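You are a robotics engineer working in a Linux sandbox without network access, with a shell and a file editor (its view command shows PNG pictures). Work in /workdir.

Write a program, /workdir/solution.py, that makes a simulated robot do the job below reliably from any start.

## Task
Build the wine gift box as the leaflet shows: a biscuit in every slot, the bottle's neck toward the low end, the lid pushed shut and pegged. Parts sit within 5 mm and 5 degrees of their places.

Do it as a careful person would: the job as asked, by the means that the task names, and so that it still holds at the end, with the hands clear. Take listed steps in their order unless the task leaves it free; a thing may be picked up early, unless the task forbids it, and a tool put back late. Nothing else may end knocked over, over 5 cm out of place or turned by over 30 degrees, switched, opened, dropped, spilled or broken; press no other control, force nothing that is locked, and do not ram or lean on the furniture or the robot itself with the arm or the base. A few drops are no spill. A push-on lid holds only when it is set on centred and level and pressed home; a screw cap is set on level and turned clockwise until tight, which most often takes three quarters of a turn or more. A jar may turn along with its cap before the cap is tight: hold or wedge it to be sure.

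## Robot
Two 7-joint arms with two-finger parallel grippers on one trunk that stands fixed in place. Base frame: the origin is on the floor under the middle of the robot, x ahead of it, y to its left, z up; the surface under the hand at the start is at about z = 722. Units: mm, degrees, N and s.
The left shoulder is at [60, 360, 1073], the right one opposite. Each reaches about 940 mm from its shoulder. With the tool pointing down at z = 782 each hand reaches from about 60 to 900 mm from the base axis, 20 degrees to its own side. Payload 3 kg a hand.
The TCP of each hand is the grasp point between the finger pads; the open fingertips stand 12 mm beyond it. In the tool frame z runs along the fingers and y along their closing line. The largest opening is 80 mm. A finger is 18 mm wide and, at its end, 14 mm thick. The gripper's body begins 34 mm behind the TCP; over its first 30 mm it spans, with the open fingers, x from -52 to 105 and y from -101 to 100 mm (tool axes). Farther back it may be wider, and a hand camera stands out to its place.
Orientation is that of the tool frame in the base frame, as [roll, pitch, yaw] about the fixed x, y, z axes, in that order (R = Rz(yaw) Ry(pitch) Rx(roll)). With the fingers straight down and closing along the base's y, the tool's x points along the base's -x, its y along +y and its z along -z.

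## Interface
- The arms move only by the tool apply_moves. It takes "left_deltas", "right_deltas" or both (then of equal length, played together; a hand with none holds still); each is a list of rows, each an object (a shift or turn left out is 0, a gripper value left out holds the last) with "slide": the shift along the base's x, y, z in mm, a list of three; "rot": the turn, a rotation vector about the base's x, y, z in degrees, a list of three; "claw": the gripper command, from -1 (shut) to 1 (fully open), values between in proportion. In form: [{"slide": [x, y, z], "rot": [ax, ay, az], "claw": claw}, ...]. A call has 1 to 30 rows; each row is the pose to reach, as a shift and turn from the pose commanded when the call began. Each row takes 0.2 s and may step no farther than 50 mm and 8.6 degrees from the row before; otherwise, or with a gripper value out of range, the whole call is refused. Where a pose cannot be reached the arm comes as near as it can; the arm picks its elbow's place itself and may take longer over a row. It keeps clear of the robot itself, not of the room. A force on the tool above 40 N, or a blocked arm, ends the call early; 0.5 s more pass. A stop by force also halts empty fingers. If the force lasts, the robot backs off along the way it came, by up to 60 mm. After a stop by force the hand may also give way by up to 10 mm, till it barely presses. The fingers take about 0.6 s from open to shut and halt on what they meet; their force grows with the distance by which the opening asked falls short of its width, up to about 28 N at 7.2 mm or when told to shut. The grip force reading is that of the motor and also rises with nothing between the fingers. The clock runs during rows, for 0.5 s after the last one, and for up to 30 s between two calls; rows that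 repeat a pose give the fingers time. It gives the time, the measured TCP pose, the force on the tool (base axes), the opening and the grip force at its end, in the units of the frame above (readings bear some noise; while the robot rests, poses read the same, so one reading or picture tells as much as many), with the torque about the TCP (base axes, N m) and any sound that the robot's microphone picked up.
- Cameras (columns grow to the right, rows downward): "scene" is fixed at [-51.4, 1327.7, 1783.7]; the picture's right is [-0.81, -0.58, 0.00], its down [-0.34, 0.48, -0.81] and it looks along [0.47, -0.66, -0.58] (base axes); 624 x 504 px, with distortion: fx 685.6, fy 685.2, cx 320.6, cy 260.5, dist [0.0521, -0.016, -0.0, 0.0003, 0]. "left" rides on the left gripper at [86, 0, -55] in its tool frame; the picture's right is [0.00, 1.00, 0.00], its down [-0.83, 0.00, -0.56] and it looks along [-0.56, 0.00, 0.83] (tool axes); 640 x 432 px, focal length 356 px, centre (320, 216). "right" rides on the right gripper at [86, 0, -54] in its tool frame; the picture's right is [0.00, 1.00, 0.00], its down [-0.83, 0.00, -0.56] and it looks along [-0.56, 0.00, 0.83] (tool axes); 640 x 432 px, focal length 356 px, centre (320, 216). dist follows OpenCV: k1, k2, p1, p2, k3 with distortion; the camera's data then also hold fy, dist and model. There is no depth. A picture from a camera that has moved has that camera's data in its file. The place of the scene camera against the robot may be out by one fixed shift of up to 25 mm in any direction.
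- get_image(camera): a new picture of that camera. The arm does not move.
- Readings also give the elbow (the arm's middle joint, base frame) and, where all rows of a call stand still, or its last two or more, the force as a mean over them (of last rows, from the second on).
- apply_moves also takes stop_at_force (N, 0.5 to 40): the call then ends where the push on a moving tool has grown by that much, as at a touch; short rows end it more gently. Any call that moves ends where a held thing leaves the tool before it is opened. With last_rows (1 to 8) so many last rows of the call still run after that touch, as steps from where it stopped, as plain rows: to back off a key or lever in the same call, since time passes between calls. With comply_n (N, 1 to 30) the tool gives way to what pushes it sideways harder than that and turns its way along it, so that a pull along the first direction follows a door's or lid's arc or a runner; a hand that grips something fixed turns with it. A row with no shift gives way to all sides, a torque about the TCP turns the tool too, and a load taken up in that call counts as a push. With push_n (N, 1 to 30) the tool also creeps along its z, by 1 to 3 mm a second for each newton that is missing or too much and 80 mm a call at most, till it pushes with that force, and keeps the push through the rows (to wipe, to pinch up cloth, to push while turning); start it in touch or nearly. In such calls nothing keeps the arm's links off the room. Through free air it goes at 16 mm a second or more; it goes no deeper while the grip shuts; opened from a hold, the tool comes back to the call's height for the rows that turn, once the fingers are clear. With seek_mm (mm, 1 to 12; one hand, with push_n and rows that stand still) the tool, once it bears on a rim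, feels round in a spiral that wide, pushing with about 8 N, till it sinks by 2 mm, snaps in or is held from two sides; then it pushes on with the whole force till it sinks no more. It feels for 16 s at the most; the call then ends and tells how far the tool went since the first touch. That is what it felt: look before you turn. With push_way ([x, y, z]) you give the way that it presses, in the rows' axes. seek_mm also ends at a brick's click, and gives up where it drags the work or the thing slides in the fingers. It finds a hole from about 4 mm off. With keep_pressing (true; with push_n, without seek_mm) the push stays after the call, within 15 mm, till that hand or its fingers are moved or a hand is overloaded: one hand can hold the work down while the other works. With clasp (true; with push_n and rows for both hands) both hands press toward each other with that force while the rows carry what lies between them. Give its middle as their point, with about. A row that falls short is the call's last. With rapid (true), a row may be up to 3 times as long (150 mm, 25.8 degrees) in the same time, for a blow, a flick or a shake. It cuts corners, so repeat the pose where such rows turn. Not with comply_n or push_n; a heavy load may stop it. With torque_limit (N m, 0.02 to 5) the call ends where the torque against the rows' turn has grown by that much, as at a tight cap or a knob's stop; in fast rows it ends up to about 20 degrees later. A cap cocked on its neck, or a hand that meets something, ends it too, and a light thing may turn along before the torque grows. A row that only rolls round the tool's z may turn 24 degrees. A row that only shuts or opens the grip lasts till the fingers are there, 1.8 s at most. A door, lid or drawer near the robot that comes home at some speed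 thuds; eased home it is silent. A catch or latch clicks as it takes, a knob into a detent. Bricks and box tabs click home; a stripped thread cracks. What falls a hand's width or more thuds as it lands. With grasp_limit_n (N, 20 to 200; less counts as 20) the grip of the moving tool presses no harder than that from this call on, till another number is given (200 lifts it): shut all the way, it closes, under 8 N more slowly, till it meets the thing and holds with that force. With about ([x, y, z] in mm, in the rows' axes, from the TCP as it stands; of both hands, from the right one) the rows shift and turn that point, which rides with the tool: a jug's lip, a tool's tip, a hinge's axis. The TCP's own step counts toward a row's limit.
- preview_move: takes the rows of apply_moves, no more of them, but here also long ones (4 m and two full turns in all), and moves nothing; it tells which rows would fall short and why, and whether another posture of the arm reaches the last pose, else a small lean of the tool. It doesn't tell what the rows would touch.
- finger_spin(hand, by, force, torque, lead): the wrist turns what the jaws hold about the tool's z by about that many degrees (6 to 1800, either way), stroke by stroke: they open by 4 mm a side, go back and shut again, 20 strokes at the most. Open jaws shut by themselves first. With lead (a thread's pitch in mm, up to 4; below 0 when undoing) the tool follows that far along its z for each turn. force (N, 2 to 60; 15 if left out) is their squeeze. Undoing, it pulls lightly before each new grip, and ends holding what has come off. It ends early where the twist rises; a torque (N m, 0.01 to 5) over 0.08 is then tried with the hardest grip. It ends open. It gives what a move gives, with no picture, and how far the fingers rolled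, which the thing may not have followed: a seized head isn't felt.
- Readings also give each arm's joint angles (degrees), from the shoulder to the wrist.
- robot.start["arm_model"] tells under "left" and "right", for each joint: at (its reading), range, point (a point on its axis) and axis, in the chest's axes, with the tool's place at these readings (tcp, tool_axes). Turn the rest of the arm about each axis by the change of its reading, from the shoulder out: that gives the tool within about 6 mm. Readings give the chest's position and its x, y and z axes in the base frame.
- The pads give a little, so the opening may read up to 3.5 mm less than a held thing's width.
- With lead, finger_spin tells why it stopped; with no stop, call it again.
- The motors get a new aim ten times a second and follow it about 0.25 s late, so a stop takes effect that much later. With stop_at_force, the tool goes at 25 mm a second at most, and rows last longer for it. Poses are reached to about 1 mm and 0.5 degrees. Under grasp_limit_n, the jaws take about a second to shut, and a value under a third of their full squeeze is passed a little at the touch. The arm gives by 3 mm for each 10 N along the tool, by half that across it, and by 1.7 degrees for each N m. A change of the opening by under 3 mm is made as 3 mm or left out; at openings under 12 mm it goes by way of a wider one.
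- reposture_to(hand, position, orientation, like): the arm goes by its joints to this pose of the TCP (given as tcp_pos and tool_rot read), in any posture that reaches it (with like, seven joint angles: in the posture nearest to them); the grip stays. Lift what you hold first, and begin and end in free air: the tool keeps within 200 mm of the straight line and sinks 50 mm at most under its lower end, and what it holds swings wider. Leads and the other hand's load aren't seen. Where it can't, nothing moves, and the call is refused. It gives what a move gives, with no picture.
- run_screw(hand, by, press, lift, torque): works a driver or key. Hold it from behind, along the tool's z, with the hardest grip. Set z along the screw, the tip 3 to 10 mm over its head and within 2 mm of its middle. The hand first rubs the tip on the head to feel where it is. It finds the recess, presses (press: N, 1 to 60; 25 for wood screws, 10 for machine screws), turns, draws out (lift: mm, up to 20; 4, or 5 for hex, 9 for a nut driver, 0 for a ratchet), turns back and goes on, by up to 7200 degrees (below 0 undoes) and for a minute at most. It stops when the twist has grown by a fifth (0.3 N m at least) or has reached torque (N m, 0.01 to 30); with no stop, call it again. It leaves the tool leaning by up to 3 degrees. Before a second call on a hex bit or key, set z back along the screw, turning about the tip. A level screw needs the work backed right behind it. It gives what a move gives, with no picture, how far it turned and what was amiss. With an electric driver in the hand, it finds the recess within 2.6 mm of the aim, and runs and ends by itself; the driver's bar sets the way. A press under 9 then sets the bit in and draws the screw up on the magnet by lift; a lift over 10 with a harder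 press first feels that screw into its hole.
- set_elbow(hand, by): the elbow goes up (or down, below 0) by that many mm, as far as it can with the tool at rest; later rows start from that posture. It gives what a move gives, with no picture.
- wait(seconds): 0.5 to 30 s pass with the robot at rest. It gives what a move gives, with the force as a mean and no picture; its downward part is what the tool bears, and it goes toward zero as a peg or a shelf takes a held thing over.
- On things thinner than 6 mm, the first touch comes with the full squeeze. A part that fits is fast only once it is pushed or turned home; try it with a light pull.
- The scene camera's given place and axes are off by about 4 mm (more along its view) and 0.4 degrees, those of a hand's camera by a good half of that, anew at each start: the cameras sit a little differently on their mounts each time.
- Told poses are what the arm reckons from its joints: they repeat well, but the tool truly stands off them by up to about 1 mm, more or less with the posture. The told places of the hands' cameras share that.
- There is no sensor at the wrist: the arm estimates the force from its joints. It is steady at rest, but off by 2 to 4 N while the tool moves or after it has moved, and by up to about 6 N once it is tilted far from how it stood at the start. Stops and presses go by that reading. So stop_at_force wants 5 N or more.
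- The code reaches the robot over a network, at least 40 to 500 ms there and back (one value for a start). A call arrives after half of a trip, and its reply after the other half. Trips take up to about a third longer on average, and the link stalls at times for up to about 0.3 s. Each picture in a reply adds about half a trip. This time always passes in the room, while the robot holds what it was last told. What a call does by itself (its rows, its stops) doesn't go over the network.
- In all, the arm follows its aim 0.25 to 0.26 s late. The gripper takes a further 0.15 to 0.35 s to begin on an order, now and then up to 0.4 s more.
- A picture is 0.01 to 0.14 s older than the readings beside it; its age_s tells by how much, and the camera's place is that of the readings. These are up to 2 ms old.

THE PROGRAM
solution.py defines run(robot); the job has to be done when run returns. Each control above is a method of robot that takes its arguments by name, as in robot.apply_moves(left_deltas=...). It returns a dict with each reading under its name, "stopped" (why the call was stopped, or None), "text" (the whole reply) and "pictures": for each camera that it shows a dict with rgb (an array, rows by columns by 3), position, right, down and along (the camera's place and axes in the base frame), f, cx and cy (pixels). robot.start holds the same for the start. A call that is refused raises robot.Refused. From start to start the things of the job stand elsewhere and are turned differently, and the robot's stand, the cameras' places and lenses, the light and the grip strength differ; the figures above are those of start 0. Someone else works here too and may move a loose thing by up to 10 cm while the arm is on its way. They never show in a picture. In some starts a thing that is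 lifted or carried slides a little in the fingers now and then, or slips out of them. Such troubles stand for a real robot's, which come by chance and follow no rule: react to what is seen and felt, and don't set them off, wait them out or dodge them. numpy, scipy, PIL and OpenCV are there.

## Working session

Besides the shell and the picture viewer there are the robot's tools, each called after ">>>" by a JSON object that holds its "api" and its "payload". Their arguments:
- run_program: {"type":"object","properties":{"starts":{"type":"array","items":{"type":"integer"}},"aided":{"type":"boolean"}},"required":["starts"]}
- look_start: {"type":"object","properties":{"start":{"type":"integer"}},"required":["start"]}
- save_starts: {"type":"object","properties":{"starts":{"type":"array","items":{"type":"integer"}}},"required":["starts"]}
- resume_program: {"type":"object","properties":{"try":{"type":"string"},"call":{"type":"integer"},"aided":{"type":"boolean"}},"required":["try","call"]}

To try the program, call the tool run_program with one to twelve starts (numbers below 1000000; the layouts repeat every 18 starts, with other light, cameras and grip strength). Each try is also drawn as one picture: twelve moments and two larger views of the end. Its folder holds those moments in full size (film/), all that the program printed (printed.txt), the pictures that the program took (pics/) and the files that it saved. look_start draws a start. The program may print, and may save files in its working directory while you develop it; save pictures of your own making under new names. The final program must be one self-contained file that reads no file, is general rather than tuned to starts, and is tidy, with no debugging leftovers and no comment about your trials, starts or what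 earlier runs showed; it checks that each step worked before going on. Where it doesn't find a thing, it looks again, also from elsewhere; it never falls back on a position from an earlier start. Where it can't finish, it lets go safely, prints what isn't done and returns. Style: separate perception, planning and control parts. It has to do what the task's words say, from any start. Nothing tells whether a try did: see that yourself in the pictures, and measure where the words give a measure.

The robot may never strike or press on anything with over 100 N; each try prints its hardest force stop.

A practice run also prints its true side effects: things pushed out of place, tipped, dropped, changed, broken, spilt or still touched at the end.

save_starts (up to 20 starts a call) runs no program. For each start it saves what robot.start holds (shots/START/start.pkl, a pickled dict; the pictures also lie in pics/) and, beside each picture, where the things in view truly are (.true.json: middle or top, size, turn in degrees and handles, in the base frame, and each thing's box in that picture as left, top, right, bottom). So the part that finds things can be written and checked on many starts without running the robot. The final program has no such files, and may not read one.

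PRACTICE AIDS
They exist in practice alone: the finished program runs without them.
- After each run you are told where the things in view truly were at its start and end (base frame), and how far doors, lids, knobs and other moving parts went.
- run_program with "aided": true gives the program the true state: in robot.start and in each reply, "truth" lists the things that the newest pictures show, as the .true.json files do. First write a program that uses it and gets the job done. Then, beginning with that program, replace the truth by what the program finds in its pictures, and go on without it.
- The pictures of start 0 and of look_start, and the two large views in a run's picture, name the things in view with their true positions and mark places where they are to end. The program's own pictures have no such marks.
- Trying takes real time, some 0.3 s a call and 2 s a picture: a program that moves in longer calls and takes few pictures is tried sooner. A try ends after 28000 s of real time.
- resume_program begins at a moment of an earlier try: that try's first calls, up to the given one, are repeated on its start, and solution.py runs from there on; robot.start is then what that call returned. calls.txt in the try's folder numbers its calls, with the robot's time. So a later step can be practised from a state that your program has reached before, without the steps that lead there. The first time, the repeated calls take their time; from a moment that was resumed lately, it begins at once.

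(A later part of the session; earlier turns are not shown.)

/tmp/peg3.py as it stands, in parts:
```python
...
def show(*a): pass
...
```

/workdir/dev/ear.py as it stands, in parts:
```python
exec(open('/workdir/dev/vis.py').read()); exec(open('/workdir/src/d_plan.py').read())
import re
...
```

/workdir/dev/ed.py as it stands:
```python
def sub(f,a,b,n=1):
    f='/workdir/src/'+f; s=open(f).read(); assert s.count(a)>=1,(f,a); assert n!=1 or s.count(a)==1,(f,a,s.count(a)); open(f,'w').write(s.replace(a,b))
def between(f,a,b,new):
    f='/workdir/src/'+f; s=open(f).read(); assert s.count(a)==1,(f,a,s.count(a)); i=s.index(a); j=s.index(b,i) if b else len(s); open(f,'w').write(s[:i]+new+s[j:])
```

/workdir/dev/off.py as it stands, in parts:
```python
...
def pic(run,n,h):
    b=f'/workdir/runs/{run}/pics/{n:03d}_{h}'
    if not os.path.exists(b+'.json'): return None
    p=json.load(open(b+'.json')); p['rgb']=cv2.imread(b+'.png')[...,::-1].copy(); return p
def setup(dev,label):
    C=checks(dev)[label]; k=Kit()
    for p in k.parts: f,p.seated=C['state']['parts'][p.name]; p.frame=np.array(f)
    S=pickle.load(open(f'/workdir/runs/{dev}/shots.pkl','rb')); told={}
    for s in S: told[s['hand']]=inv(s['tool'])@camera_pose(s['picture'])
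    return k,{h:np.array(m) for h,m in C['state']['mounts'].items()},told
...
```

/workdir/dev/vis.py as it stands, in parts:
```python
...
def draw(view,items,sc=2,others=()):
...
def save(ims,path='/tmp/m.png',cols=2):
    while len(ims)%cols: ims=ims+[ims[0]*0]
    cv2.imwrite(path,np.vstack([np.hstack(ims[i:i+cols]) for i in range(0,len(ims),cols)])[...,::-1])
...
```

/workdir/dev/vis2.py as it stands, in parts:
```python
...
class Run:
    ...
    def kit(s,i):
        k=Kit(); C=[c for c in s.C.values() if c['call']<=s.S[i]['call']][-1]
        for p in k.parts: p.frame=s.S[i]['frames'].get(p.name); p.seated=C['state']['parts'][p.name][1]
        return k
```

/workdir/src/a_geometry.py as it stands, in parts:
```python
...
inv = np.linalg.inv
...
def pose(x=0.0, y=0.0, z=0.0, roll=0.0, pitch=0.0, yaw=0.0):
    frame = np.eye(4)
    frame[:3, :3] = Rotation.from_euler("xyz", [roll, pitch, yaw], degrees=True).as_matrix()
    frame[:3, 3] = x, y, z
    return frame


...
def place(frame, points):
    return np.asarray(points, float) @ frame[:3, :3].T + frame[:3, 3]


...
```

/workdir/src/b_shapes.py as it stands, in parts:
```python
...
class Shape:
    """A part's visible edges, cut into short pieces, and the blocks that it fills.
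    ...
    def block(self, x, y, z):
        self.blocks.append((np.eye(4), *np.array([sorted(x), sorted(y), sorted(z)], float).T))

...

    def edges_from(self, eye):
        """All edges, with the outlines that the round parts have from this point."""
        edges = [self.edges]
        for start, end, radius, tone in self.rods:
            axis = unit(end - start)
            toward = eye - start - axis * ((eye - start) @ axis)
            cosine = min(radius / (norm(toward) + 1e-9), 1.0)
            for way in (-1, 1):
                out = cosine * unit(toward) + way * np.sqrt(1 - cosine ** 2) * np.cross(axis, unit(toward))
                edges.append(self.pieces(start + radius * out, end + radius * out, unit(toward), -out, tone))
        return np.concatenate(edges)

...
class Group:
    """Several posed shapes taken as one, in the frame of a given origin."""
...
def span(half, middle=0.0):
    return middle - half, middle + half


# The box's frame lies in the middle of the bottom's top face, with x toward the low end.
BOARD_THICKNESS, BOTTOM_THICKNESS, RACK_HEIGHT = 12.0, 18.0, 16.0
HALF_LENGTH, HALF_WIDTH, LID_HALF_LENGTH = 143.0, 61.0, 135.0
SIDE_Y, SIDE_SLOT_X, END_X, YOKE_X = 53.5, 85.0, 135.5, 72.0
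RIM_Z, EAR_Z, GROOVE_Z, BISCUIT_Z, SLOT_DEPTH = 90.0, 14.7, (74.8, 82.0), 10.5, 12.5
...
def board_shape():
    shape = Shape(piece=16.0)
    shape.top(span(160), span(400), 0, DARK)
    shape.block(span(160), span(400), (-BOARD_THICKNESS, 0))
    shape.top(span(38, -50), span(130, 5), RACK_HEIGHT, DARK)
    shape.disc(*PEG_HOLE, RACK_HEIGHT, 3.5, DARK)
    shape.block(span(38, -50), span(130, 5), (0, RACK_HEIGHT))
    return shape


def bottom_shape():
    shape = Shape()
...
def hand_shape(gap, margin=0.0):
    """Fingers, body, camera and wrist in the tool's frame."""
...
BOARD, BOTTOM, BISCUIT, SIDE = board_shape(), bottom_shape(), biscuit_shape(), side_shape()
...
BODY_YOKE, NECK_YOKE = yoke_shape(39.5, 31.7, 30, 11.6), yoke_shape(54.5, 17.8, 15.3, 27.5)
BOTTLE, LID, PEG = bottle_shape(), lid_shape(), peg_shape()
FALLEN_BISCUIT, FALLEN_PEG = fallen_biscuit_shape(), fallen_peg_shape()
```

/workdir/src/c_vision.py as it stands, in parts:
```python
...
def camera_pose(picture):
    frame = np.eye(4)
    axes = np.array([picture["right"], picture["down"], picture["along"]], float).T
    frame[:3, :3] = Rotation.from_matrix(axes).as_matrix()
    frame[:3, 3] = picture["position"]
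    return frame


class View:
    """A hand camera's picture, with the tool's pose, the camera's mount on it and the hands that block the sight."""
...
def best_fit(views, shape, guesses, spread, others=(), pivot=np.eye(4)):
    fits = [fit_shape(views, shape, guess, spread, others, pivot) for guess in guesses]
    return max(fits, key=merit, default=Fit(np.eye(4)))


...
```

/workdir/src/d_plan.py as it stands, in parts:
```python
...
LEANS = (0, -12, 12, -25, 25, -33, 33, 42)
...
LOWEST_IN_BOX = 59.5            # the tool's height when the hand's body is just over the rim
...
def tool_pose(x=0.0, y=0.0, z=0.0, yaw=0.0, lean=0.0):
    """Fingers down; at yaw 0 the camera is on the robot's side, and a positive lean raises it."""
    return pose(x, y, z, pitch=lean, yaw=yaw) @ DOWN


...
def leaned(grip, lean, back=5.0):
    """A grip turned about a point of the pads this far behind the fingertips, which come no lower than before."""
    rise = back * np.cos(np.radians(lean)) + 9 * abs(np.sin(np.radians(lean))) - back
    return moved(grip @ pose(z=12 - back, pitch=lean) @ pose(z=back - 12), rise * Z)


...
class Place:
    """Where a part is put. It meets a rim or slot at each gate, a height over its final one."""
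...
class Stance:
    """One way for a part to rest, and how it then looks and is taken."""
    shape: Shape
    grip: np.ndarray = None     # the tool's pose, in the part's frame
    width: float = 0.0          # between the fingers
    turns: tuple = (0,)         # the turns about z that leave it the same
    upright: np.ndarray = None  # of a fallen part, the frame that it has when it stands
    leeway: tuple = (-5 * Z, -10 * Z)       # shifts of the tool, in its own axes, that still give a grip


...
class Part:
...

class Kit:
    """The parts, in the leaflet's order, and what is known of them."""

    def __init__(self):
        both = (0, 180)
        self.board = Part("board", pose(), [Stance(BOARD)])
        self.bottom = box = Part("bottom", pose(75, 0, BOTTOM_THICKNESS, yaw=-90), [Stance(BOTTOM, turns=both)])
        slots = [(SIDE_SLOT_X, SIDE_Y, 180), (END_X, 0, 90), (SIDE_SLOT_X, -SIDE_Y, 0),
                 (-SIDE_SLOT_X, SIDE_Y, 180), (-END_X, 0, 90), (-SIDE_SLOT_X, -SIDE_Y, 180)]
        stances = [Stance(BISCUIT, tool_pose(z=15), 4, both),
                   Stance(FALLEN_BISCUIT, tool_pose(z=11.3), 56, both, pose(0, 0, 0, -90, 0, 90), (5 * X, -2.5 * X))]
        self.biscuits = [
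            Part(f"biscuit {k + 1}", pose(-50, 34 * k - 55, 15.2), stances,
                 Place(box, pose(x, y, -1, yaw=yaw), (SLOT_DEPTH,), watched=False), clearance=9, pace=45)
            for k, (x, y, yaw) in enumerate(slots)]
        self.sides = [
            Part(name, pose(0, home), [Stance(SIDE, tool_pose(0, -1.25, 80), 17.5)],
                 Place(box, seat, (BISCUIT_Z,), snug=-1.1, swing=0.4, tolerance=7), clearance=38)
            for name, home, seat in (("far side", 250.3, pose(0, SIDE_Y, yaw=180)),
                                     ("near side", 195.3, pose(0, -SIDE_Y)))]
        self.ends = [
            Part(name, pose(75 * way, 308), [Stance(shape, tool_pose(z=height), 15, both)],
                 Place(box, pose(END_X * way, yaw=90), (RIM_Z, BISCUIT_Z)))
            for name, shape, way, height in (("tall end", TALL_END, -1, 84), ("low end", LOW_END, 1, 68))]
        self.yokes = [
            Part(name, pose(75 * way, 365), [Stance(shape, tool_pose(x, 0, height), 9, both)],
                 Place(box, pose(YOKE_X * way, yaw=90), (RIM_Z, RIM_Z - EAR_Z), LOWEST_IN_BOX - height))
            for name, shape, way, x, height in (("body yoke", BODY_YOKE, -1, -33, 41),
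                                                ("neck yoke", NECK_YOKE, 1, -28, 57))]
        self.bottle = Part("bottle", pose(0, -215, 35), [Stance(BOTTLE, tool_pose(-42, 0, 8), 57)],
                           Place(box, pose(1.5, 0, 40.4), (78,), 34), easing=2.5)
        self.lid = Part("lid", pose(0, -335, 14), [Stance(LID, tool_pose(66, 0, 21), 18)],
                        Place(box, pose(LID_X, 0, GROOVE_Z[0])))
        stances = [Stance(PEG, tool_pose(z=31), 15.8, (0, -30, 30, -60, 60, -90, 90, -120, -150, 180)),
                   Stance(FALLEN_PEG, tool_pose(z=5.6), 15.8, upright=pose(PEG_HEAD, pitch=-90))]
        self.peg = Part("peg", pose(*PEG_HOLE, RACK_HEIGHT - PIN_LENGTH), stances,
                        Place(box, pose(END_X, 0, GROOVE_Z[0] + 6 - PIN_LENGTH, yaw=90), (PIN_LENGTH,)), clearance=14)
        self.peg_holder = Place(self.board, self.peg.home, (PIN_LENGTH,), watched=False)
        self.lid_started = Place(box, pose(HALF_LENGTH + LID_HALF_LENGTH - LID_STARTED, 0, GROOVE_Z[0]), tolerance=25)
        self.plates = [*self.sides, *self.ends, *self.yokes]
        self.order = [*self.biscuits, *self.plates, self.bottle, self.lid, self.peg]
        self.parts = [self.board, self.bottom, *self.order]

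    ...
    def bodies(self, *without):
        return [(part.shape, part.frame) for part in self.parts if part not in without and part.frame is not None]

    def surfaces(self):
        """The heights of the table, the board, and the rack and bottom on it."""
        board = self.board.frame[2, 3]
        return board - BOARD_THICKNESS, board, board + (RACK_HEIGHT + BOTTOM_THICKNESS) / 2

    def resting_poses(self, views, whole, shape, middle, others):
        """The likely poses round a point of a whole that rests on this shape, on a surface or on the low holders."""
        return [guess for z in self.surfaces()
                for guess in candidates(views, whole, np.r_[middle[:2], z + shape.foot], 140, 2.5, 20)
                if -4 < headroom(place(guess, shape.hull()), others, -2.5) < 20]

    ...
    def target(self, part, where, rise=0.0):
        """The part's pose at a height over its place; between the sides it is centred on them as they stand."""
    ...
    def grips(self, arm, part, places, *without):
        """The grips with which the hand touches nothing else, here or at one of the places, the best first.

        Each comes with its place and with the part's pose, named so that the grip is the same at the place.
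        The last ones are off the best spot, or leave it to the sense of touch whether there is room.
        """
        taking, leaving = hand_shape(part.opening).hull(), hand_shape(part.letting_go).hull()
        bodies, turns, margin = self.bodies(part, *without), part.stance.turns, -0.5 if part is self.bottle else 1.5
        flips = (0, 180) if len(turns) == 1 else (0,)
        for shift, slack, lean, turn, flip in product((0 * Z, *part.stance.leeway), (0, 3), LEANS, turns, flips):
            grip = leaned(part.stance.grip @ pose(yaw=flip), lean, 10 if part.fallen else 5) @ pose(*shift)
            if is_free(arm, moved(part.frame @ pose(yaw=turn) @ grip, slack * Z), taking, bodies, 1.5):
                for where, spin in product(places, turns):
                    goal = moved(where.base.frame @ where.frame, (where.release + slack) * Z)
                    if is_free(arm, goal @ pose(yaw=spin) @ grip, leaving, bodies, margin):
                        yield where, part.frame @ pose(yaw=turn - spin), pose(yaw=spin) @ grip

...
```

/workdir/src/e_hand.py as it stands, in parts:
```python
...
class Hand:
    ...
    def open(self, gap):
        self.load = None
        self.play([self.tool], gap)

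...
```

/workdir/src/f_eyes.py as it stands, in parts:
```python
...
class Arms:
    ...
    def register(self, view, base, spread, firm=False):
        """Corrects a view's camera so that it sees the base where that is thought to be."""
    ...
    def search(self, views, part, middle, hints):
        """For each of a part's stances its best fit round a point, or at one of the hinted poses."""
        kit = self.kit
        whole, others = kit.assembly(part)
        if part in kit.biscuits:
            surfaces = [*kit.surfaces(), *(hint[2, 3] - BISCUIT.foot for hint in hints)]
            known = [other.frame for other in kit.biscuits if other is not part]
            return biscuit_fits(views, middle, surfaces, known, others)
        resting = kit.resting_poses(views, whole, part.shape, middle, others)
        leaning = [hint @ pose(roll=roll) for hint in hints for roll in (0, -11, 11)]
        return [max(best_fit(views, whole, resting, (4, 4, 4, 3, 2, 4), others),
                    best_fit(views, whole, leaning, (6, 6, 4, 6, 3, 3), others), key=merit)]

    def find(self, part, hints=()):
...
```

```bash
cd /workdir; cat src/h_job.py; cat dev/vis2.py dev/off.py dev/x_drop.py dev/build.py; ls runs | tail -30
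```

```text
# ======================================================================================
# Control: the job
# ======================================================================================

class Job(Arms):
    def choose_grip(self, hand, part, places):
        """The best grip that is clear and in reach both here and at one of the places, and that place."""
        for where, frame, grip in islice(self.kit.grips(hand.name, part, places), 40):
            taking, leaving = frame @ grip, self.kit.target(part, where, where.release) @ grip
            above = [moved(tool, 100 * Z) for tool in (taking, leaving)]
            if hand.reaches([*crossing(hand.tool, above[0])[1:], taking, *crossing(*above), leaving]):
                part.frame = frame
                return grip, where
        raise Mishap(f"there is no way to take the {part.name}")

    def line_up(self, hand, part, grip):
        """Measures a part from just above its grip; returns whether it is there."""
        for _ in range(3):
            guess = part.frame
            self.travel(hand, moved(guess @ grip, 35 * Z), gap=part.opening)
            view = self.look(hand)
            hand.mount = view.mount = centred_on_fingers(view, hand.gap)
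            spread = (5, 5, 1.5, 0, 0, 0 if part.shape is PEG else 3)
            if not (self.refit(part, [view], spread) or self.refit(part, [view.tinted()], spread, 0.6)):
                return False
            if norm(offset(guess, part.frame)) < 3.5:
                break
        return True

    def grasp(self, hand, part, grip):
        """Shuts the fingers on a part; returns whether they hold it."""
        goal = part.frame @ grip
        hand.move(moved(goal, 16 * Z), speed=80)
        there = hand.touch(goal, 25, 12) < 2
        if there and part.fallen:
            hand.touch(moved(goal, -3 * Z), 10, 8)
            hand.move(at_height(hand.tool, hand.actual[2, 3]), speed=20, rest=1)
        if there and hand.close_on(part, grip):
            return True
        hand.open(part.opening)
        hand.move(moved(goal, 40 * Z), speed=60)
        return False

    def pick(self, hand, part, places):
        """Takes a part up with a grip that suits one of the places; returns that place."""
        self.retire(self.right if hand is self.left else self.left)
        grip, where = self.choose_grip(hand, part, places)
        log("grip", part.name, v6(part.frame @ grip @ DOWN), v6(where.base.frame @ where.frame @ grip @ DOWN))  #D
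        if not (self.line_up(hand, part, grip) and self.grasp(hand, part, grip)):
            raise Mishap(f"the {part.name} is not where it was thought to be")
        part.seated = False
        hand.rise(25, speed=45)
        return where

    def stand_up(self, hand, part):
        """Stands a fallen part on top of a side, from where it can be taken as usual."""
        Insertion(self, hand, self.pick(hand, part, self.kit.perches(part))).set_down()
        part.frame = part.frame @ part.stance.upright
        self.find(part)

    def empty(self, hand):
        """Sets down what a hand still holds, and lifts it clear."""
        if hand.load:
            Insertion(self, hand, self.kit.shelf(hand.load, hand.taken_from)).set_down()
        else:
            hand.rise(30)

    def put(self, part, where, hand=None, fitting=Insertion):
        """Takes a part to a place. After a mishap it is looked for, and taken again from where it has come to be."""
        kit, hand = self.kit, hand or self.left
        resting = part.frame
        for attempt in range(6):
            try:
                if attempt:
                    self.empty(hand)
                    if part in kit.biscuits:
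                        self.pull_bottom()
                    self.find(part, [resting, kit.target(part, where)])
                    self.make_room(hand, part, where)
                    resting = part.frame
                if part.fallen:
                    self.stand_up(hand, part)
                    resting = part.frame
                if kit.in_place(part, where) or fitting(self, hand, self.pick(hand, part, [where])).run():
                    return kit.settle(part, where)
                say(f"Trying again: the {part.name} is not seen in its place.")
            except Mishap as mishap:
                say(f"Trying again: {mishap}.")
        raise Trouble(f"the {part.name} could not be put in its place")

    def set_aside(self, part):
        self.put(part, self.kit.shelf(part, part.frame))

    def make_room(self, hand, part, where):
        """Sets aside what keeps the hand from a part, which may have been leaning on it."""
        for other in self.kit.hindrances(hand.name, part, where):
            self.set_aside(other)
            self.find(part)

    def clear_the_way(self):
        """Puts the peg in its holder if it hinders, and sets the near side down where it leaves room for the hand."""
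        kit = self.kit
        if kit.peg_in_the_way():
            self.put(kit.peg, kit.peg_holder)
        self.set_aside(kit.sides[1])

    def pull_bottom(self):
        """Draws the loose bottom near with the open fingers behind its far edge."""
        kit, hand, bottom = self.kit, self.left, self.kit.bottom
        hook = tool_pose(-12, HALF_WIDTH + 15, 3, 90, -15)
        for _ in range(3):
            if norm(kit.pull()) < 3:
                return
            self.travel(hand, moved(bottom.frame @ hook, 40 * Z), gap=80)
            if self.recognise(bottom, self.look(hand)):
                start, pull = bottom.frame @ hook, kit.pull()
                hand.move(moved(start, 15 * Z), speed=80)
                if hand.touch(start, 25, 12) < 3:
                    hand.touch(moved(start, pull + 6.5 * unit(pull)), 20, 15)
                    kit.relocate(bottom, moved(bottom.frame, pull))
                hand.move(moved(hand.tool, -5 * unit(pull)), moved(hand.tool, 50 * Z - 5 * unit(pull)), speed=80)
            self.face(hand, bottom.frame[:3, 3], 0, 60, 200)
            if not self.recognise(bottom, self.look(hand)):
                self.find(bottom)

    def square_sides(self):
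        """Pushes sides that have crept along the box back flush with the bottom; returns whether any had."""
        crept = np.array([wall[0] for wall in self.kit.walls(0, 0)])
        log("   crept", crept)  #D
        ways = [way for way in (-1, 1) if (way * crept).max() > 3]
        for way in ways:
            self.brace(way)
            self.unbrace()
        return bool(ways)

    def fill(self, part):
        """Puts a part between the sides."""
        self.square_sides()
        self.put(part, part.seat)

    def shut_lid(self):
        """Takes the started lid by its handle with the left hand, which reaches farther, and pushes it home."""
        kit, hand, lid = self.kit, self.left, self.kit.lid
        for attempt in range(5):
            out = kit.misfit(lid, lid.seat)[0]
            if abs(out) < 0.6 + 0.25 * attempt:
                return kit.settle(lid, lid.seat)
            grips = (leaned(tool_pose(22, 0, 21, 180), lean) for lean in (0, 12, 25))
            grip = next((one for one in grips if hand.reaches(self.path(hand, hand.tool, lid.frame @ one))), None)
            if grip is None:
                break
            self.travel(hand, moved(lid.frame @ grip, 35 * Z), gap=lid.opening)
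            if self.grasp(hand, lid, grip):
                with suppress(Mishap):
                    hand.touch(moved(hand.tool, -out * kit.bottom.frame[:3, 0]), 25, 12)
                hand.open(lid.opening)
                hand.rise(40)
            self.see_shut_lid()
            if attempt == 0 and self.square_sides():
                self.see_shut_lid()
        raise Trouble("the lid does not shut")

    def inspect(self):
        """Checks that the parts which show from above are still in their places on the finished box."""
        kit = self.kit
        views = list(islice(self.look_round(kit.lid.frame[:3, 3], 290), 3))
        for part in (*kit.sides, kit.ends[0], kit.lid, kit.peg):
            spread = (5, 3, 2, 1, 1, 0 if part is kit.peg else 1)
            if not (self.refit(part, views, spread, 0.3) and kit.in_place(part, part.seat)):
                raise Trouble(f"the {part.name} is not seen in its place on the finished box")

    def steps(self):
        kit = self.kit
        return [("survey", self.survey), ("clear", self.clear_the_way), ("pull", self.pull_bottom),
                *((part.name, partial(self.put, part, part.seat)) for part in (*kit.biscuits, *kit.sides)),
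                *((part.name, partial(self.fill, part)) for part in (*kit.ends, *kit.yokes, kit.bottle)),
                ("start lid", partial(self.put, kit.lid, kit.lid_started, self.right, LidFeed)),
                ("shut lid", self.shut_lid), ("peg", partial(self.put, kit.peg, kit.peg.seat)),
                ("last check", self.inspect)]

    def perform(self, step):
        """Does a step, anew if a hand is stopped on the way."""
        for _ in range(2):
            try:
                return step()
            except Mishap as mishap:
                say(f"Trying again: {mishap}.")
                self.stand_clear()
        step()

    def stand_clear(self):
        for hand in (self.left, self.right):
            with suppress(Trouble, hand.robot.Refused):
                if hand.load:
                    self.empty(hand)
                self.retire(hand)


def run(robot):
    job = Job(robot)
    steps = job.steps()
    try:
        while steps:
            job.perform(steps[0][1])
            del steps[0]
        say("The box is built.")
    except (Trouble, robot.Refused) as trouble:
        say(f"Stopped: {trouble}. Not done: {', '.join(name for name, _ in steps)}.")
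    job.stand_clear()
"""all sources + a Kit rebuilt from a stored picture"""
import sys,pickle,glob,time
for f in sorted(glob.glob('/workdir/src/*.py')): exec(compile(open(f).read(),f,'exec'))
_t=open('/workdir/dev/vis.py').read(); exec(_t[_t.index('np.set_print'):])
def show(what,fit,ref=None): print('  fit',what,v6(fit.frame),f'{fit.matched:.0f}/{fit.visible}')
def truth(*a): pass
def kit_of(run,i):
    V,S=views(run); k=Kit(); C=[c for c in checks(run).values() if c['call']<=S[i]['call']][-1]
    for p in k.parts: p.frame=S[i]['frames'].get(p.name); p.seated=C['state']['parts'][p.name][1]
    return k,V,S
def true_of(S,i,name): return [(t['centre'],t['yaw'],t['tilt']) for t in S[i]['truth'] or [] if name in t['name']]
class Run:
    """lazy access to a dev run"""
    def __init__(s,run): s.S=pickle.load(open(f'/workdir/runs/{run}/shots.pkl','rb')); s.C=checks(run); s.L=open(f'/workdir/runs/{run}/log.txt').read().splitlines()
    def view(s,i): x=s.S[i]; return View(x['picture'],x['tool'],x['mount'],[(hand_shape(g,2),t) for g,t in x['hands']])
    def kit(s,i):
        k=Kit(); C=[c for c in s.C.values() if c['call']<=s.S[i]['call']][-1]
        for p in k.parts: p.frame=s.S[i]['frames'].get(p.name); p.seated=C['state']['parts'][p.name][1]
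        return k
"""views of an unaided run from its pics, with mounts and kit state from a dev run of the same start"""
exec(open('/workdir/dev/vis2.py').read())
import json,os
def pic(run,n,h):
    b=f'/workdir/runs/{run}/pics/{n:03d}_{h}'
    if not os.path.exists(b+'.json'): return None
    p=json.load(open(b+'.json')); p['rgb']=cv2.imread(b+'.png')[...,::-1].copy(); return p
def setup(dev,label):
    C=checks(dev)[label]; k=Kit()
    for p in k.parts: f,p.seated=C['state']['parts'][p.name]; p.frame=np.array(f)
    S=pickle.load(open(f'/workdir/runs/{dev}/shots.pkl','rb')); told={}
    for s in S: told[s['hand']]=inv(s['tool'])@camera_pose(s['picture'])
    return k,{h:np.array(m) for h,m in C['state']['mounts'].items()},told
def view_of(run,n,h,mounts,told,gap,hands=()):
    p=pic(run,n,h)
    if p is None: return None
    tool=camera_pose(p)@inv(told[h]); return View(p,tool,mounts[h],[(hand_shape(gap,margin=2),tool),*hands])
import zlib as _z
_PLAN = {}
_jinit = Job.__init__
def _init(job, robot):
    global STOP
    rng = np.random.default_rng(_z.crc32(np.asarray(robot.start['pictures']['left']['rgb']).tobytes()))
    names, STOP = _GROUPS[rng.integers(len(_GROUPS))]
    for n in names: _PLAN.setdefault(n, []).append(round(rng.uniform(*_WHEN), 1))
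    say('plan', _PLAN); _jinit(job, robot)
Job.__init__ = _init
_play = Hand.play
_close = Hand.close_on
def _close_on(h, part, grip):
    r = _close(h, part, grip)
    h.left_s = _PLAN[part.name].pop(0) if r and _PLAN.get(part.name) and not getattr(h, 'just', None) is part else None
    h.just = None
    return r
Hand.close_on = _close_on
def _dplay(h, frames, gap=None, **o):
    p = h.load
    if p and getattr(h, 'left_s', None) is not None and not o:
        k = max(int(h.left_s / 0.2), 0)
        if k < len(frames):
            h.left_s = None; h.just = p
            rows = h.rows(frames[:k + 4]); rows[k]['claw'] = (p.width + 5) / 40 - 1
            h.note(h.robot.apply_moves(**{h.name + '_deltas': rows})); h.tool = h.actual
            log('   DROP', p.name, v6(p.frame))
            return _play(h, [h.tool], 0.0)
        h.left_s -= 0.2 * len(frames) + 0.5
    return _play(h, frames, gap, **o)
Hand.play = _dplay
_WHEN=(1.0,5)
_GROUPS=[(['near side','tall end','bottle','peg'],None),(['far side','body yoke','lid','peg'],None),(['low end','neck yoke','bottle','peg'],None),(['neck yoke','lid','peg'],None)]
"""build.py [final] | build.py [resume RUN LABEL] [stop LABEL] [extra FILE]"""
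import sys,glob,re,pickle
a=sys.argv[1:]
src=''.join(open(f).read() for f in sorted(glob.glob('/workdir/src/*.py')))
if 'final' in a:
    src=''.join(l for l in src.splitlines(True) if not l.rstrip().endswith('#D')); src=re.sub(r'\bsay\(','print(',src)
else:
    res=None
    if 'resume' in a:
        run,label=a[a.index('resume')+1:][:2]; d=glob.glob(f'/workdir/runs/{run}*')[0]
        res=[c for c in pickle.load(open(d+'/checks.pkl','rb')) if c['label']==label][0]; res['arm_model']=None; print('resume',d.split('/')[-1],'call',res['call'])
    src+='\n'+open('/workdir/dev/debug.py').read()+f"\nRESUME={res!r}\nSTOP={(a[a.index('stop')+1] if 'stop' in a else None)!r}\n"
    src+="_run=run\n"
    if 'extra' in a: src+=open(a[a.index('extra')+1]).read()
    src+="def run(robot): dev_run(robot,_run)\n"
open('/workdir/solution.py','w').write(src); compile(src,'solution.py','exec'); print(len(src.splitlines()),'lines')
036_start108
036_start109
036_start110
036_start111
037_start105
037_start107
038_start105
038_start81
038_start82
038_start83
038_start84
038_start85
038_start86
038_start87
038_start88
038_start89
038_start90
038_start91
039_start112
039_start113
039_start114
039_start115
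039_start116
039_start117
039_start118
039_start119
039_start120
039_start121
039_start122
039_start123
```

```bash
cd /workdir; for d in runs/0{19,2*,3*}_start*; do f=$d/printed.txt; [ -f $f ] || continue; if grep -q "slipped" $f && ! grep -q "^plan" $f; then echo "$d: $(grep -h "slipped\|Stopped\|is built" $f | cut -c1-70 | tr '\n' '|')"; fi; done; ls runs | cut -c1-3 | uniq -c | tr '\n' ' '; cat dev/debug.py
```

```text
runs/019_start17: the neck yoke slipped out of the fingers|
runs/019_start8: the biscuit 6 slipped out of the fingers|
runs/020_start8: Trying again: the near side slipped out of the fingers.|The box is built.|
runs/023_start21: Trying again: the biscuit 1 slipped out of the fingers.|Stopped: the peg could not be put in its place. Not done: peg.|
runs/025_start29: Trying again: the far side slipped out of the fingers.|Stopped: the bottom was not found. Not done: bottle, start_lid, shut_l|
runs/025_start33: Trying again: the far side slipped out of the fingers.|Trying again: the low end slipped out of the fingers.|The box is built.|
runs/025_start36: Trying again: the low end slipped out of the fingers.|The box is built.|
runs/031_start71: Trying again: the biscuit 4 slipped out of the fingers.|Trying again: the neck yoke slipped out of the fingers.|Stopped: the low end is not seen in its place on the finished box. Not|
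runs/031_start74: Trying again: the biscuit 5 slipped out of the fingers.|Stopped: the low end is not seen in its place on the finished box. Not|
runs/031_start77: Trying again: the low end slipped out of the fingers.|Trying again: the body yoke slipped out of the fingers.|Trying again: the body yoke slipped out of the fingers.|Stopped: the low end is not seen in its place on the finished box. Not|
runs/031_start79: Trying again: the biscuit 3 slipped out of the fingers.|Stopped: the biscuit 3 could not be put in its place. Not done: biscui|
runs/032_start79: Trying again: the biscuit 4 slipped out of the fingers.|The box is built.|
runs/036_start106: Trying again: the low end slipped out of the fingers.|The box is built.|
runs/036_start108: Trying again: the lid slipped out of the fingers.|The box is built.|
runs/036_start109: Trying again: the biscuit 6 slipped out of the fingers.|Trying again: the neck yoke slipped out of the fingers.|Stopped: the neck yoke could not be put in its place. Not done: neck y|
runs/036_start111: Trying again: the near side slipped out of the fingers.|The box is built.|
runs/038_start83: Trying again: the biscuit 6 slipped out of the fingers.|The box is built.|
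runs/038_start86: Trying again: the body yoke slipped out of the fingers.|Trying again: the neck yoke slipped out of the fingers.|The box is built.|
runs/039_start114: Trying again: the far side slipped out of the fingers.|Stopped: the far side was not found. Not done: far side, near side, ta|
runs/039_start115: Trying again: the body yoke slipped out of the fingers.|Stopped: the body yoke could not be put in its place. Not done: body y|
runs/039_start118: Trying again: the far side slipped out of the fingers.|The box is built.|
runs/039_start121: Trying again: the low end slipped out of the fingers.|The box is built.|
      1 002       1 003       1 004       1 005       2 006       1 007       1 008       1 009       1 010      12 011       2 012       2 013       1 014       1 015       1 016       1 017       1 018       8 019       6 020       6 021       1 022       8 023       1 024      12 025      12 026       1 027       6 028       6 029       9 030      10 031       1 032       1 033       1 034       1 035      12 036       2 037      12 038      12 039 # ---- development harness
import pickle as _pk, time as _time, os as _os
np.set_printoptions(suppress=True, precision=2, linewidth=220)
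_S = dict(calls=0, shots=[], quiet=False, t0=_time.time(), checks=[])
import warnings as _w; _w.filterwarnings("ignore", message="Gimbal")
def v6(T): return np.r_[T[:3, 3], Rotation.from_matrix(T[:3, :3]).as_euler('xyz', degrees=True)]
def log(*a):
    with open('log.txt', 'a') as f: print(*a, file=f)
def say(*a):
    log('>>', *a); print(*a)
def trace(h, rows, options):
    r = h.reading; n = h.name; last = rows[-1]
    extra = {k: v for k, v in r.items() if 'sound' in k or 'since' in k}
    log(f"#{_S['calls']} t{r['time']} {n[0]} n{len(rows)}", np.array(last.get('slide', [])), np.array(last.get('rot', [])), rows[0].get('claw', ''), options or '', '->', np.array(r[n + '_tcp_pos']), 'lag', difference(h.tool, h.actual)[:3].round(1), np.array(r[n + '_tool_rot']),
        'F', np.array(r[n + '_wrist_force']), 'T', np.array(r[n + '_torque']), 'gap', r[n + '_finger_gap'], r[n + '_finger_force'], 'q4,7', r[n + '_joint angles'][3], r[n + '_joint angles'][6], r['stopped'] or '', extra or '')
    if r['stopped'] or 'seek_mm' in options: log('   TEXT', ' | '.join(l for l in r['text'].splitlines() if not l.startswith(('left_', 'right_', 'chest', 'time'))))
def keep(arms, h, picture):
    log(f"#{_S['calls']} picture {len(_S['shots'])}", h.name)
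    _S['shots'].append(dict(picture=picture, tool=h.actual, cmd=h.tool, mount=h.mount, gap=h.gap, hands=[(x.gap,x.actual) for x in (arms.left,arms.right)], frames={p.name:p.frame for p in arms.kit.parts}, hand=h.name, call=_S['calls'], truth=_S.get('truth')))
def truth(*names):
    T = [t for t in _S.get('truth') or [] if any(n in t['name'] or (n.isdigit() and 'biscuit' in t['name']) for n in names)]
    if T: log('   truth', *[(*[int(c) for c in t['centre']], int(t['yaw']), t['tilt']) for t in T])
def show(what, fit, ref=None):
    log('   fit', what, v6(fit.frame) if ref is None else offset(ref, fit.frame), f'{fit.matched:.0f}/{fit.visible}')
class _Counted:
    def __init__(s, robot): s._r = robot
    def __getattr__(s, k):
        v = getattr(s._r, k)
        if k in ('start', 'Refused') or not callable(v): return v
        def call(*a, **kw):
            _S['calls'] += 1
            r = v(*a, **kw)
            if k == 'preview_move' and 'short' in r['text']: log('   preview', r['text'][:130])
            if k == 'get_image':
                _S['truth'] = r.get('truth')
                if len(_S['shots']) == 0: log('keys', list(r))
            return r
        return call
def checkpoint(job, label):
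    _S['checks'].append(dict(label=label, call=_S['calls'], state=job_state(job)))
    _pk.dump(_S['checks'], open('checks.pkl', 'wb')); log(f"== {label} at call {_S['calls']} t={job.left.reading['time']} real {_time.time() - _S['t0']:.0f}")
def job_state(job):
    return dict(mounts={h.name: h.mount.tolist() for h in (job.left, job.right)}, parts={p.name: (None if p.frame is None else p.frame.tolist(), p.seated) for p in job.kit.parts})
def restore(job, state):
    for h in (job.left, job.right): h.mount = np.array(state['mounts'][h.name])
    for p in job.kit.parts:
        if p.name in state['parts']:
            f, p.seated = state['parts'][p.name]; p.frame = None if f is None else np.array(f)
class _Stop(BaseException): pass
_steps = Job.steps
def _dev_steps(job):
    st = [(l.replace(' ', '_'), f) for l, f in _steps(job)]
    if RESUME:
        restore(job, RESUME['state']); st = st[[s[0] for s in st].index(RESUME['label']) + 1:]
    def wrap(l, f):
        def g():
            f(); checkpoint(job, l)
            if l == STOP: raise _Stop
        return g
    return [(l, wrap(l, f)) for l, f in st]
Job.steps = _dev_steps
def dev_run(robot, body):
    if RESUME:
        _S['calls'] = RESUME['call']
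        r = robot.wait(seconds=0.5); st = dict(r); st['arm_model'] = RESUME['arm_model']
        st['pictures'] = {n: robot.get_image(camera=n)['pictures'][n] for n in ('left', 'right')}
        _S['calls'] += 3
    c = _Counted(robot)
    if RESUME: c.start = st
    try: body(c)
    except _Stop: pass
    except Exception:
        import traceback; say(traceback.format_exc()[-900:])
    finally:
        _pk.dump(_S['shots'], open('shots.pkl', 'wb')); print('real', round(_time.time() - _S['t0']), 'calls', _S['calls'], 'pictures', len(_S['shots']))
```

```bash
cd /workdir; cat dev/pm.py; cat dev/vis.py | head -60; ls runs/036_start109 runs/039_start115; ls runs/039_start115/pics | tail -30 | tr '\n' ' '; ls runs/036_start109/pics | grep png | tail -22 | tr '\n' ' '; cat dev/ed.py
```

```text
"""pm.py RUN 123l 124r ... -> /tmp/m.png"""
import sys,cv2,numpy as np
r=sys.argv[1]; ims=[]
for a in sys.argv[2:]:
    im=cv2.imread(f"/workdir/runs/{r}/pics/{int(a[:-1]):03d}_{'left' if a[-1]=='l' else 'right'}.png"); cv2.putText(im,a,(5,20),0,0.6,(0,255,0),2); ims.append(im)
if len(ims)%2: ims.append(ims[0]*0)
cv2.imwrite('/tmp/m.png',np.vstack([np.hstack(ims[i:i+2]) for i in range(0,len(ims),2)]))
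import sys,pickle,glob,time
for f in sorted(glob.glob('/workdir/src/[abc]_*.py')): exec(compile(open(f).read(),f,'exec'))
np.set_printoptions(suppress=True,precision=2,linewidth=200)
NOM=np.eye(4); _a=np.radians(55.8); NOM[:3,:3]=np.array([[0,1,0],[-np.sin(_a),0,-np.cos(_a)],[-np.cos(_a),0,np.sin(_a)]]).T; NOM[:3,3]=86,0,-54.5
def toolof(r,h): return pose(*r[h+'_tcp_pos'],*r[h+'_tool_rot'])
def oldviews(path,hand='left'):
    out=[]
    for s in pickle.load(open(path,'rb')):
        if hand not in s['pictures']: continue
        p=s['pictures'][hand]
        if 'read' in s: T=toolof(s['read'],hand); out.append(View(p,T,inv(T)@camera_pose(p),s['read'][hand+'_finger_gap']))
        else: out.append(View(p,camera_pose(p)@inv(NOM),NOM,80))
    return out
def draw(view,items,sc=2,others=()):
    im=cv2.resize(view.rgb.astype(np.uint8),None,fx=sc,fy=sc,interpolation=cv2.INTER_CUBIC)
    for i,(sh,fr) in enumerate(items):
        p=Probe(view,sh,fr,[x for j,x in enumerate(items) if j!=i]+list(others),np.zeros(6))
        if not p.count: continue
        m,s=p.nearest(2.0)
        for uv,n,mm,ss in zip(p.pixels,p.normals,m,s):
            c=(0,255,0) if ss>.25 and abs(mm)<1 else (255,255,0) if ss>.25 else (255,0,0)
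            t=np.array([-n[1],n[0]]); a=((uv+.5)*sc-.5-3*t)*16; b=((uv+.5)*sc-.5+3*t)*16
            cv2.line(im,tuple(int(x) for x in a),tuple(int(x) for x in b),c,1,cv2.LINE_AA,4)
    return im
def save(ims,path='/tmp/m.png',cols=2):
    while len(ims)%cols: ims=ims+[ims[0]*0]
    cv2.imwrite(path,np.vstack([np.hstack(ims[i:i+cols]) for i in range(0,len(ims),cols)])[...,::-1])
def v6(T): return np.r_[T[:3,3],Rotation.from_matrix(T[:3,:3]).as_euler('xyz',degrees=True)]
KIT=dict(board=(BOARD,pose(725,190,734)),bottom=(BOTTOM,pose(800,190,752,yaw=-90)),s1=(SIDE,pose(725,385.5,734)),s2=(SIDE,pose(725,440.5,734)),tall=(TALL_END,pose(650,498,734)),low=(LOW_END,pose(800,498,734)),by=(BODY_YOKE,pose(650,555,734)),ny=(NECK_YOKE,pose(800,555,734)),bottle=(BOTTLE,pose(725,-25,769)),lid=(LID,pose(725,-145,748)),**{'b%d'%k:(BISCUIT,pose(675,135+34*k,749)) for k in range(6)})
def rest(n): return [v for k,v in KIT.items() if k!=n]
def views(run):
    S=pickle.load(open(glob.glob(f'/workdir/runs/{run}*/shots.pkl' if '_' not in run else f'/workdir/runs/{run}/shots.pkl')[0],'rb'))
    return [View(s['picture'],s['tool'],s['mount'],[(hand_shape(g,2),t) for g,t in s.get('hands',[(s['gap'],s['tool'])])]) for s in S],S
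def checks(run): return {c['label']:c for c in pickle.load(open(glob.glob(f'/workdir/runs/{run}*/checks.pkl' if '_' not in run else f'/workdir/runs/{run}/checks.pkl')[0],'rb'))}
def log(*a): print(*a)
runs/036_start109:
calls.txt
film
film.png
pics
printed.txt
solution.py

runs/039_start115:
calls.txt
film
film.png
pics
printed.txt
solution.py
469_left.json 469_left.png 473_left.json 473_left.png 476_left.json 476_left.png 479_left.json 479_left.png 482_left.json 482_left.png 486_left.json 486_left.png 489_left.json 489_left.png 493_left.json 493_left.png 496_left.json 496_left.png 499_left.json 499_left.png 502_left.json 502_left.png 506_left.json 506_left.png 509_left.json 509_left.png 512_left.json 512_left.png 515_left.json 515_left.png 401_right.png 404_left.png 405_right.png 409_left.png 410_right.png 415_left.png 416_right.png 420_left.png 430_left.png 434_left.png 438_left.png 441_left.png 444_left.png 449_left.png 452_left.png 455_left.png 459_left.png 462_left.png 466_left.png 470_left.png 473_left.png 476_left.png def sub(f,a,b,n=1):
    f='/workdir/src/'+f; s=open(f).read(); assert s.count(a)>=1,(f,a); assert n!=1 or s.count(a)==1,(f,a,s.count(a)); open(f,'w').write(s.replace(a,b))
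def between(f,a,b,new):
    f='/workdir/src/'+f; s=open(f).read(); assert s.count(a)==1,(f,a,s.count(a)); i=s.index(a); j=s.index(b,i) if b else len(s); open(f,'w').write(s[:i]+new+s[j:])
```

```bash
cd /workdir; python3 - <<'E'
import cv2,numpy as np
L=[('036_start109',430),('036_start109',434),('039_start115',376),('039_start115',379)]
import glob
f=sorted(glob.glob('runs/039_start114/pics/*_left.png'))
print([x[-12:-9] for x in f[-14:]])
ims=[cv2.imread(f'runs/{r}/pics/{n}_left.png') for r,n in L]+[cv2.imread(f[-12]),cv2.imread(f[-11])]
cv2.imwrite('/tmp/m.png',np.vstack([np.hstack(ims[i:i+2]) for i in (0,2,4)]))
E
```

```text
['230', '233', '237', '241', '245', '249', '252', '256', '259', '263', '266', '270', '273', '277']
```

View /tmp/m.png

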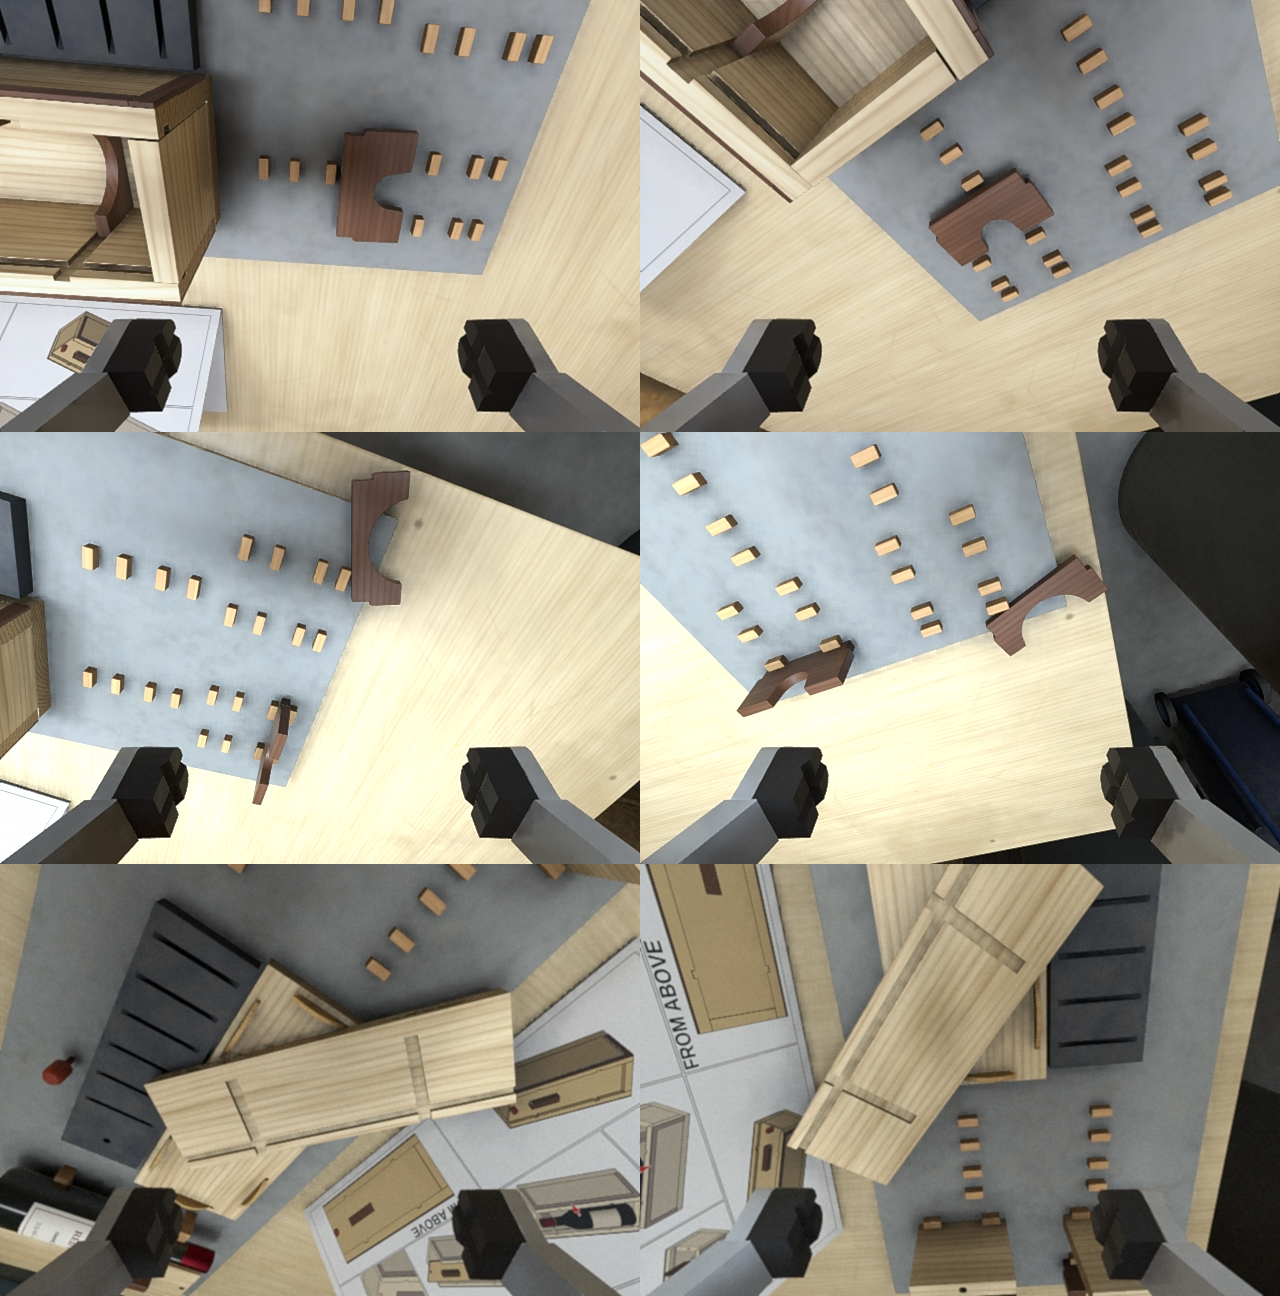

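```bash
cd /workdir; cat > /tmp/e.py <<'E'
exec(open('dev/ed.py').read())
sub('b_shapes.py','''    def edges_from(self, eye):
        """All edges, with the outlines''','''    def turned(self, frame):
        """The shape after quarter turns and a shift."""
        shape = Shape()
        shape.edges = Group([(self, frame)], np.eye(4)).edges_from(Z)
        for _, low, high in self.blocks:
            shape.block(*place(frame, [low, high]).T)
        return shape

    def edges_from(self, eye):
        """All edges, with the outlines''')
sub('b_shapes.py','BOARD_THICKNESS, BOTTOM_THICKNESS, RACK_HEIGHT = 12.0, 18.0, 16.0','BOARD_THICKNESS, BOTTOM_THICKNESS, RACK_HEIGHT, HOLDER_HEIGHT = 12.0, 18.0, 16.0, 10.0')
sub('b_shapes.py','''    shape.block(span(38, -50), span(130, 5), (0, RACK_HEIGHT))
''','''    shape.block(span(38, -50), span(130, 5), (0, RACK_HEIGHT))
    for x, y in chain(product((-60, 60), (182.7, 207.5, 237.5, 262.3)),
                      product((-104.5, -45.5, 45.5, 104.5), (295.5, 320.5, 355.5, 374.5))):
        shape.block(span(8, x), span(4, y), (0, HOLDER_HEIGHT))
''')
sub('d_plan.py','''    grip: np.ndarray = None     # the tool's pose, in the part's frame''','''    grips: list = ()            # the tool's poses, in the part's frame''')
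sub('d_plan.py','Stance(BISCUIT, tool_pose(z=15), 4, both)','Stance(BISCUIT, [tool_pose(z=15)], 4, both)')
sub('d_plan.py','Stance(FALLEN_BISCUIT, tool_pose(z=11.3), 56,','Stance(FALLEN_BISCUIT, [tool_pose(z=11.3)], 56,')
sub('d_plan.py','Stance(SIDE, tool_pose(0, -1.25, 80), 17.5)','Stance(SIDE, [tool_pose(0, -1.25, 80)], 17.5)')
sub('d_plan.py','Stance(shape, tool_pose(z=height), 15, both)','Stance(shape, [tool_pose(z=height)], 15, both)')
between('d_plan.py','        self.yokes = [','        self.bottle =','''        self.yokes = [
            Part(name, pose(75 * way, 365), yoke_stances(shape, x, height, horn),
                 Place(box, pose(YOKE_X * way, yaw=90), (RIM_Z, RIM_Z - EAR_Z), LOWEST_IN_BOX - height))
            for name, shape, way, x, height, horn in (("body yoke", BODY_YOKE, -1, -33, 41, (21.0, 39.0)),
                                                      ("neck yoke", NECK_YOKE, 1, -28, 57, (32.0, 51.0)))]
''')
sub('d_plan.py','Stance(BOTTLE, tool_pose(-42, 0, 8), 57)','Stance(BOTTLE, [tool_pose(-42, 0, 8)], 57)')
sub('d_plan.py','Stance(LID, tool_pose(66, 0, 21), 18)','Stance(LID, [tool_pose(66, 0, 21)], 18)')
sub('d_plan.py','Stance(PEG, tool_pose(z=31), 15.8,','Stance(PEG, [tool_pose(z=31)], 15.8,')
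sub('d_plan.py','Stance(FALLEN_PEG, tool_pose(z=5.6), 15.8,','Stance(FALLEN_PEG, [tool_pose(z=5.6)], 15.8,')
sub('d_plan.py','''class Kit:
''','''def yoke_stances(shape, x, height, horn):
    """A standing yoke is taken by its faces, and a flat one across either horn, which is so wide at such a height."""
    (width, level), upright = horn, pose(y=-22, roll=-90)
    across = [tool_pose(way * (49.2 - width / 2), level - 22, 9, 90) for way in (-1, 1)]
    return [Stance(shape, [tool_pose(x, 0, height)], 9, (0, 180)),
            Stance(shape.turned(upright), across, width, upright=upright, leeway=(-3 * Z,))]


class Kit:
''')
sub('d_plan.py','''        for shift, slack, lean, turn, flip in product((0 * Z, *part.stance.leeway), (0, 3), LEANS, turns, flips):
            grip = leaned(part.stance.grip @ pose(yaw=flip), lean, 10 if part.fallen else 5) @ pose(*shift)
''','''        options = product((0 * Z, *part.stance.leeway), (0, 3), LEANS, part.stance.grips, turns, flips)
        for shift, slack, lean, square, turn, flip in options:
            grip = leaned(square @ pose(yaw=flip), lean, 10 if part.fallen else 5) @ pose(*shift)
''')
sub('d_plan.py','''        """The heights of the table, the board, and the rack and bottom on it."""
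        board = self.board.frame[2, 3]
        return board - BOARD_THICKNESS, board, board + (RACK_HEIGHT + BOTTOM_THICKNESS) / 2
''','''        """The heights of the table, the board, and the rack and bottom on it."""
        board = self.board.frame[2, 3]
        return board - BOARD_THICKNESS, board, board + (RACK_HEIGHT + BOTTOM_THICKNESS) / 2
''')
sub('d_plan.py','''        """The likely poses round a point of a whole that rests on this shape, on a surface or on the low holders."""
        return [guess for z in self.surfaces()
''','''        """The likely poses round a point of a whole that rests on this shape, on a surface or on the low holders."""
        return [guess for z in (*self.surfaces(), self.board.frame[2, 3] + HOLDER_HEIGHT - 2)
''')
sub('f_eyes.py','''        return [max(best_fit(views, whole, resting, (4, 4, 4, 3, 2, 4), others),
                    best_fit(views, whole, leaning, (6, 6, 4, 6, 3, 3), others), key=merit)]
''','''        standing = max(best_fit(views, whole, resting, (4, 4, 4, 3, 2, 4), others),
                       best_fit(views, whole, leaning, (6, 6, 4, 6, 3, 3), others), key=merit)
        return [standing, *(best_fit(views, flat, kit.resting_poses(views, flat, flat, middle, others),
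                                     (4, 4, 5, 14, 8, 4), others) for flat in (s.shape for s in part.stances[1:]))]
''')
E
python3 /tmp/e.py; grep -n "\.grip\b" src/*.py dev/*.py; cat > /tmp/t.py <<'E'
exec(open('/workdir/dev/off.py').read())
class A(Arms):
    def __init__(s,k): s.kit=k
ims=[]
for run,ns,label,name in (('036_start109',(430,434),'body_yoke',1),('039_start115',(376,379),'low_end',0)):
    k,mounts,told=setup('038_start91',label)
    V=[]
    for n in ns:
        p=pic(run,n,'left')
        if n==ns[0]:
            # told mount of this run, from the first picture
            import json
            first=sorted(glob.glob(f'/workdir/runs/{run}/pics/*_left.json'))[0]
        tool=camera_pose(p)@inv(told['left']); V.append(View(p,tool,told['left'],[(hand_shape(80,margin=2),tool)]))
    for v in V: print(A(k).register(v,k.bottom,12))
    part=k.yokes[name]; mid=np.array([800,440,750.] if name else [620,560,750.])
    t=time.time(); fits=A(k).search(V,part,mid,[part.frame,k.target(part,part.seat)]); print(time.time()-t)
    for f in fits: show(run,f)
    ims+=[draw(v,[(part.stances[1].shape,fits[1].frame)],1,k.bodies(part)) for v in V]
save(ims)
E
python3 /tmp/t.py
```

```text
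  fit register [775.65 189.56 754.89   0.37  -0.18 -90.32] 246/273
True
  fit register [776.74 188.84 754.31   0.29  -0.13 -90.18] 82/91
True
13.978679180145264
  fit 036_start109 [878.13 299.06 749.26   1.05  -0.45  90.31] 33/72
  fit 036_start109 [792.43 456.77 750.96   0.15   0.46   2.09] 130/136
  fit register [778.78 189.7  750.    -0.1   -0.05 -89.78] 48/56
True
  fit register [779.22 189.39 751.96   0.     0.   -89.83] 0/0
False
17.079495429992676
  fit 039_start115 [646.29 555.97 735.15 -18.37   0.25  -0.06] 43/129
  fit 039_start115 [581.7  582.98 737.13   0.83  -0.1   20.7 ] 69/96
```

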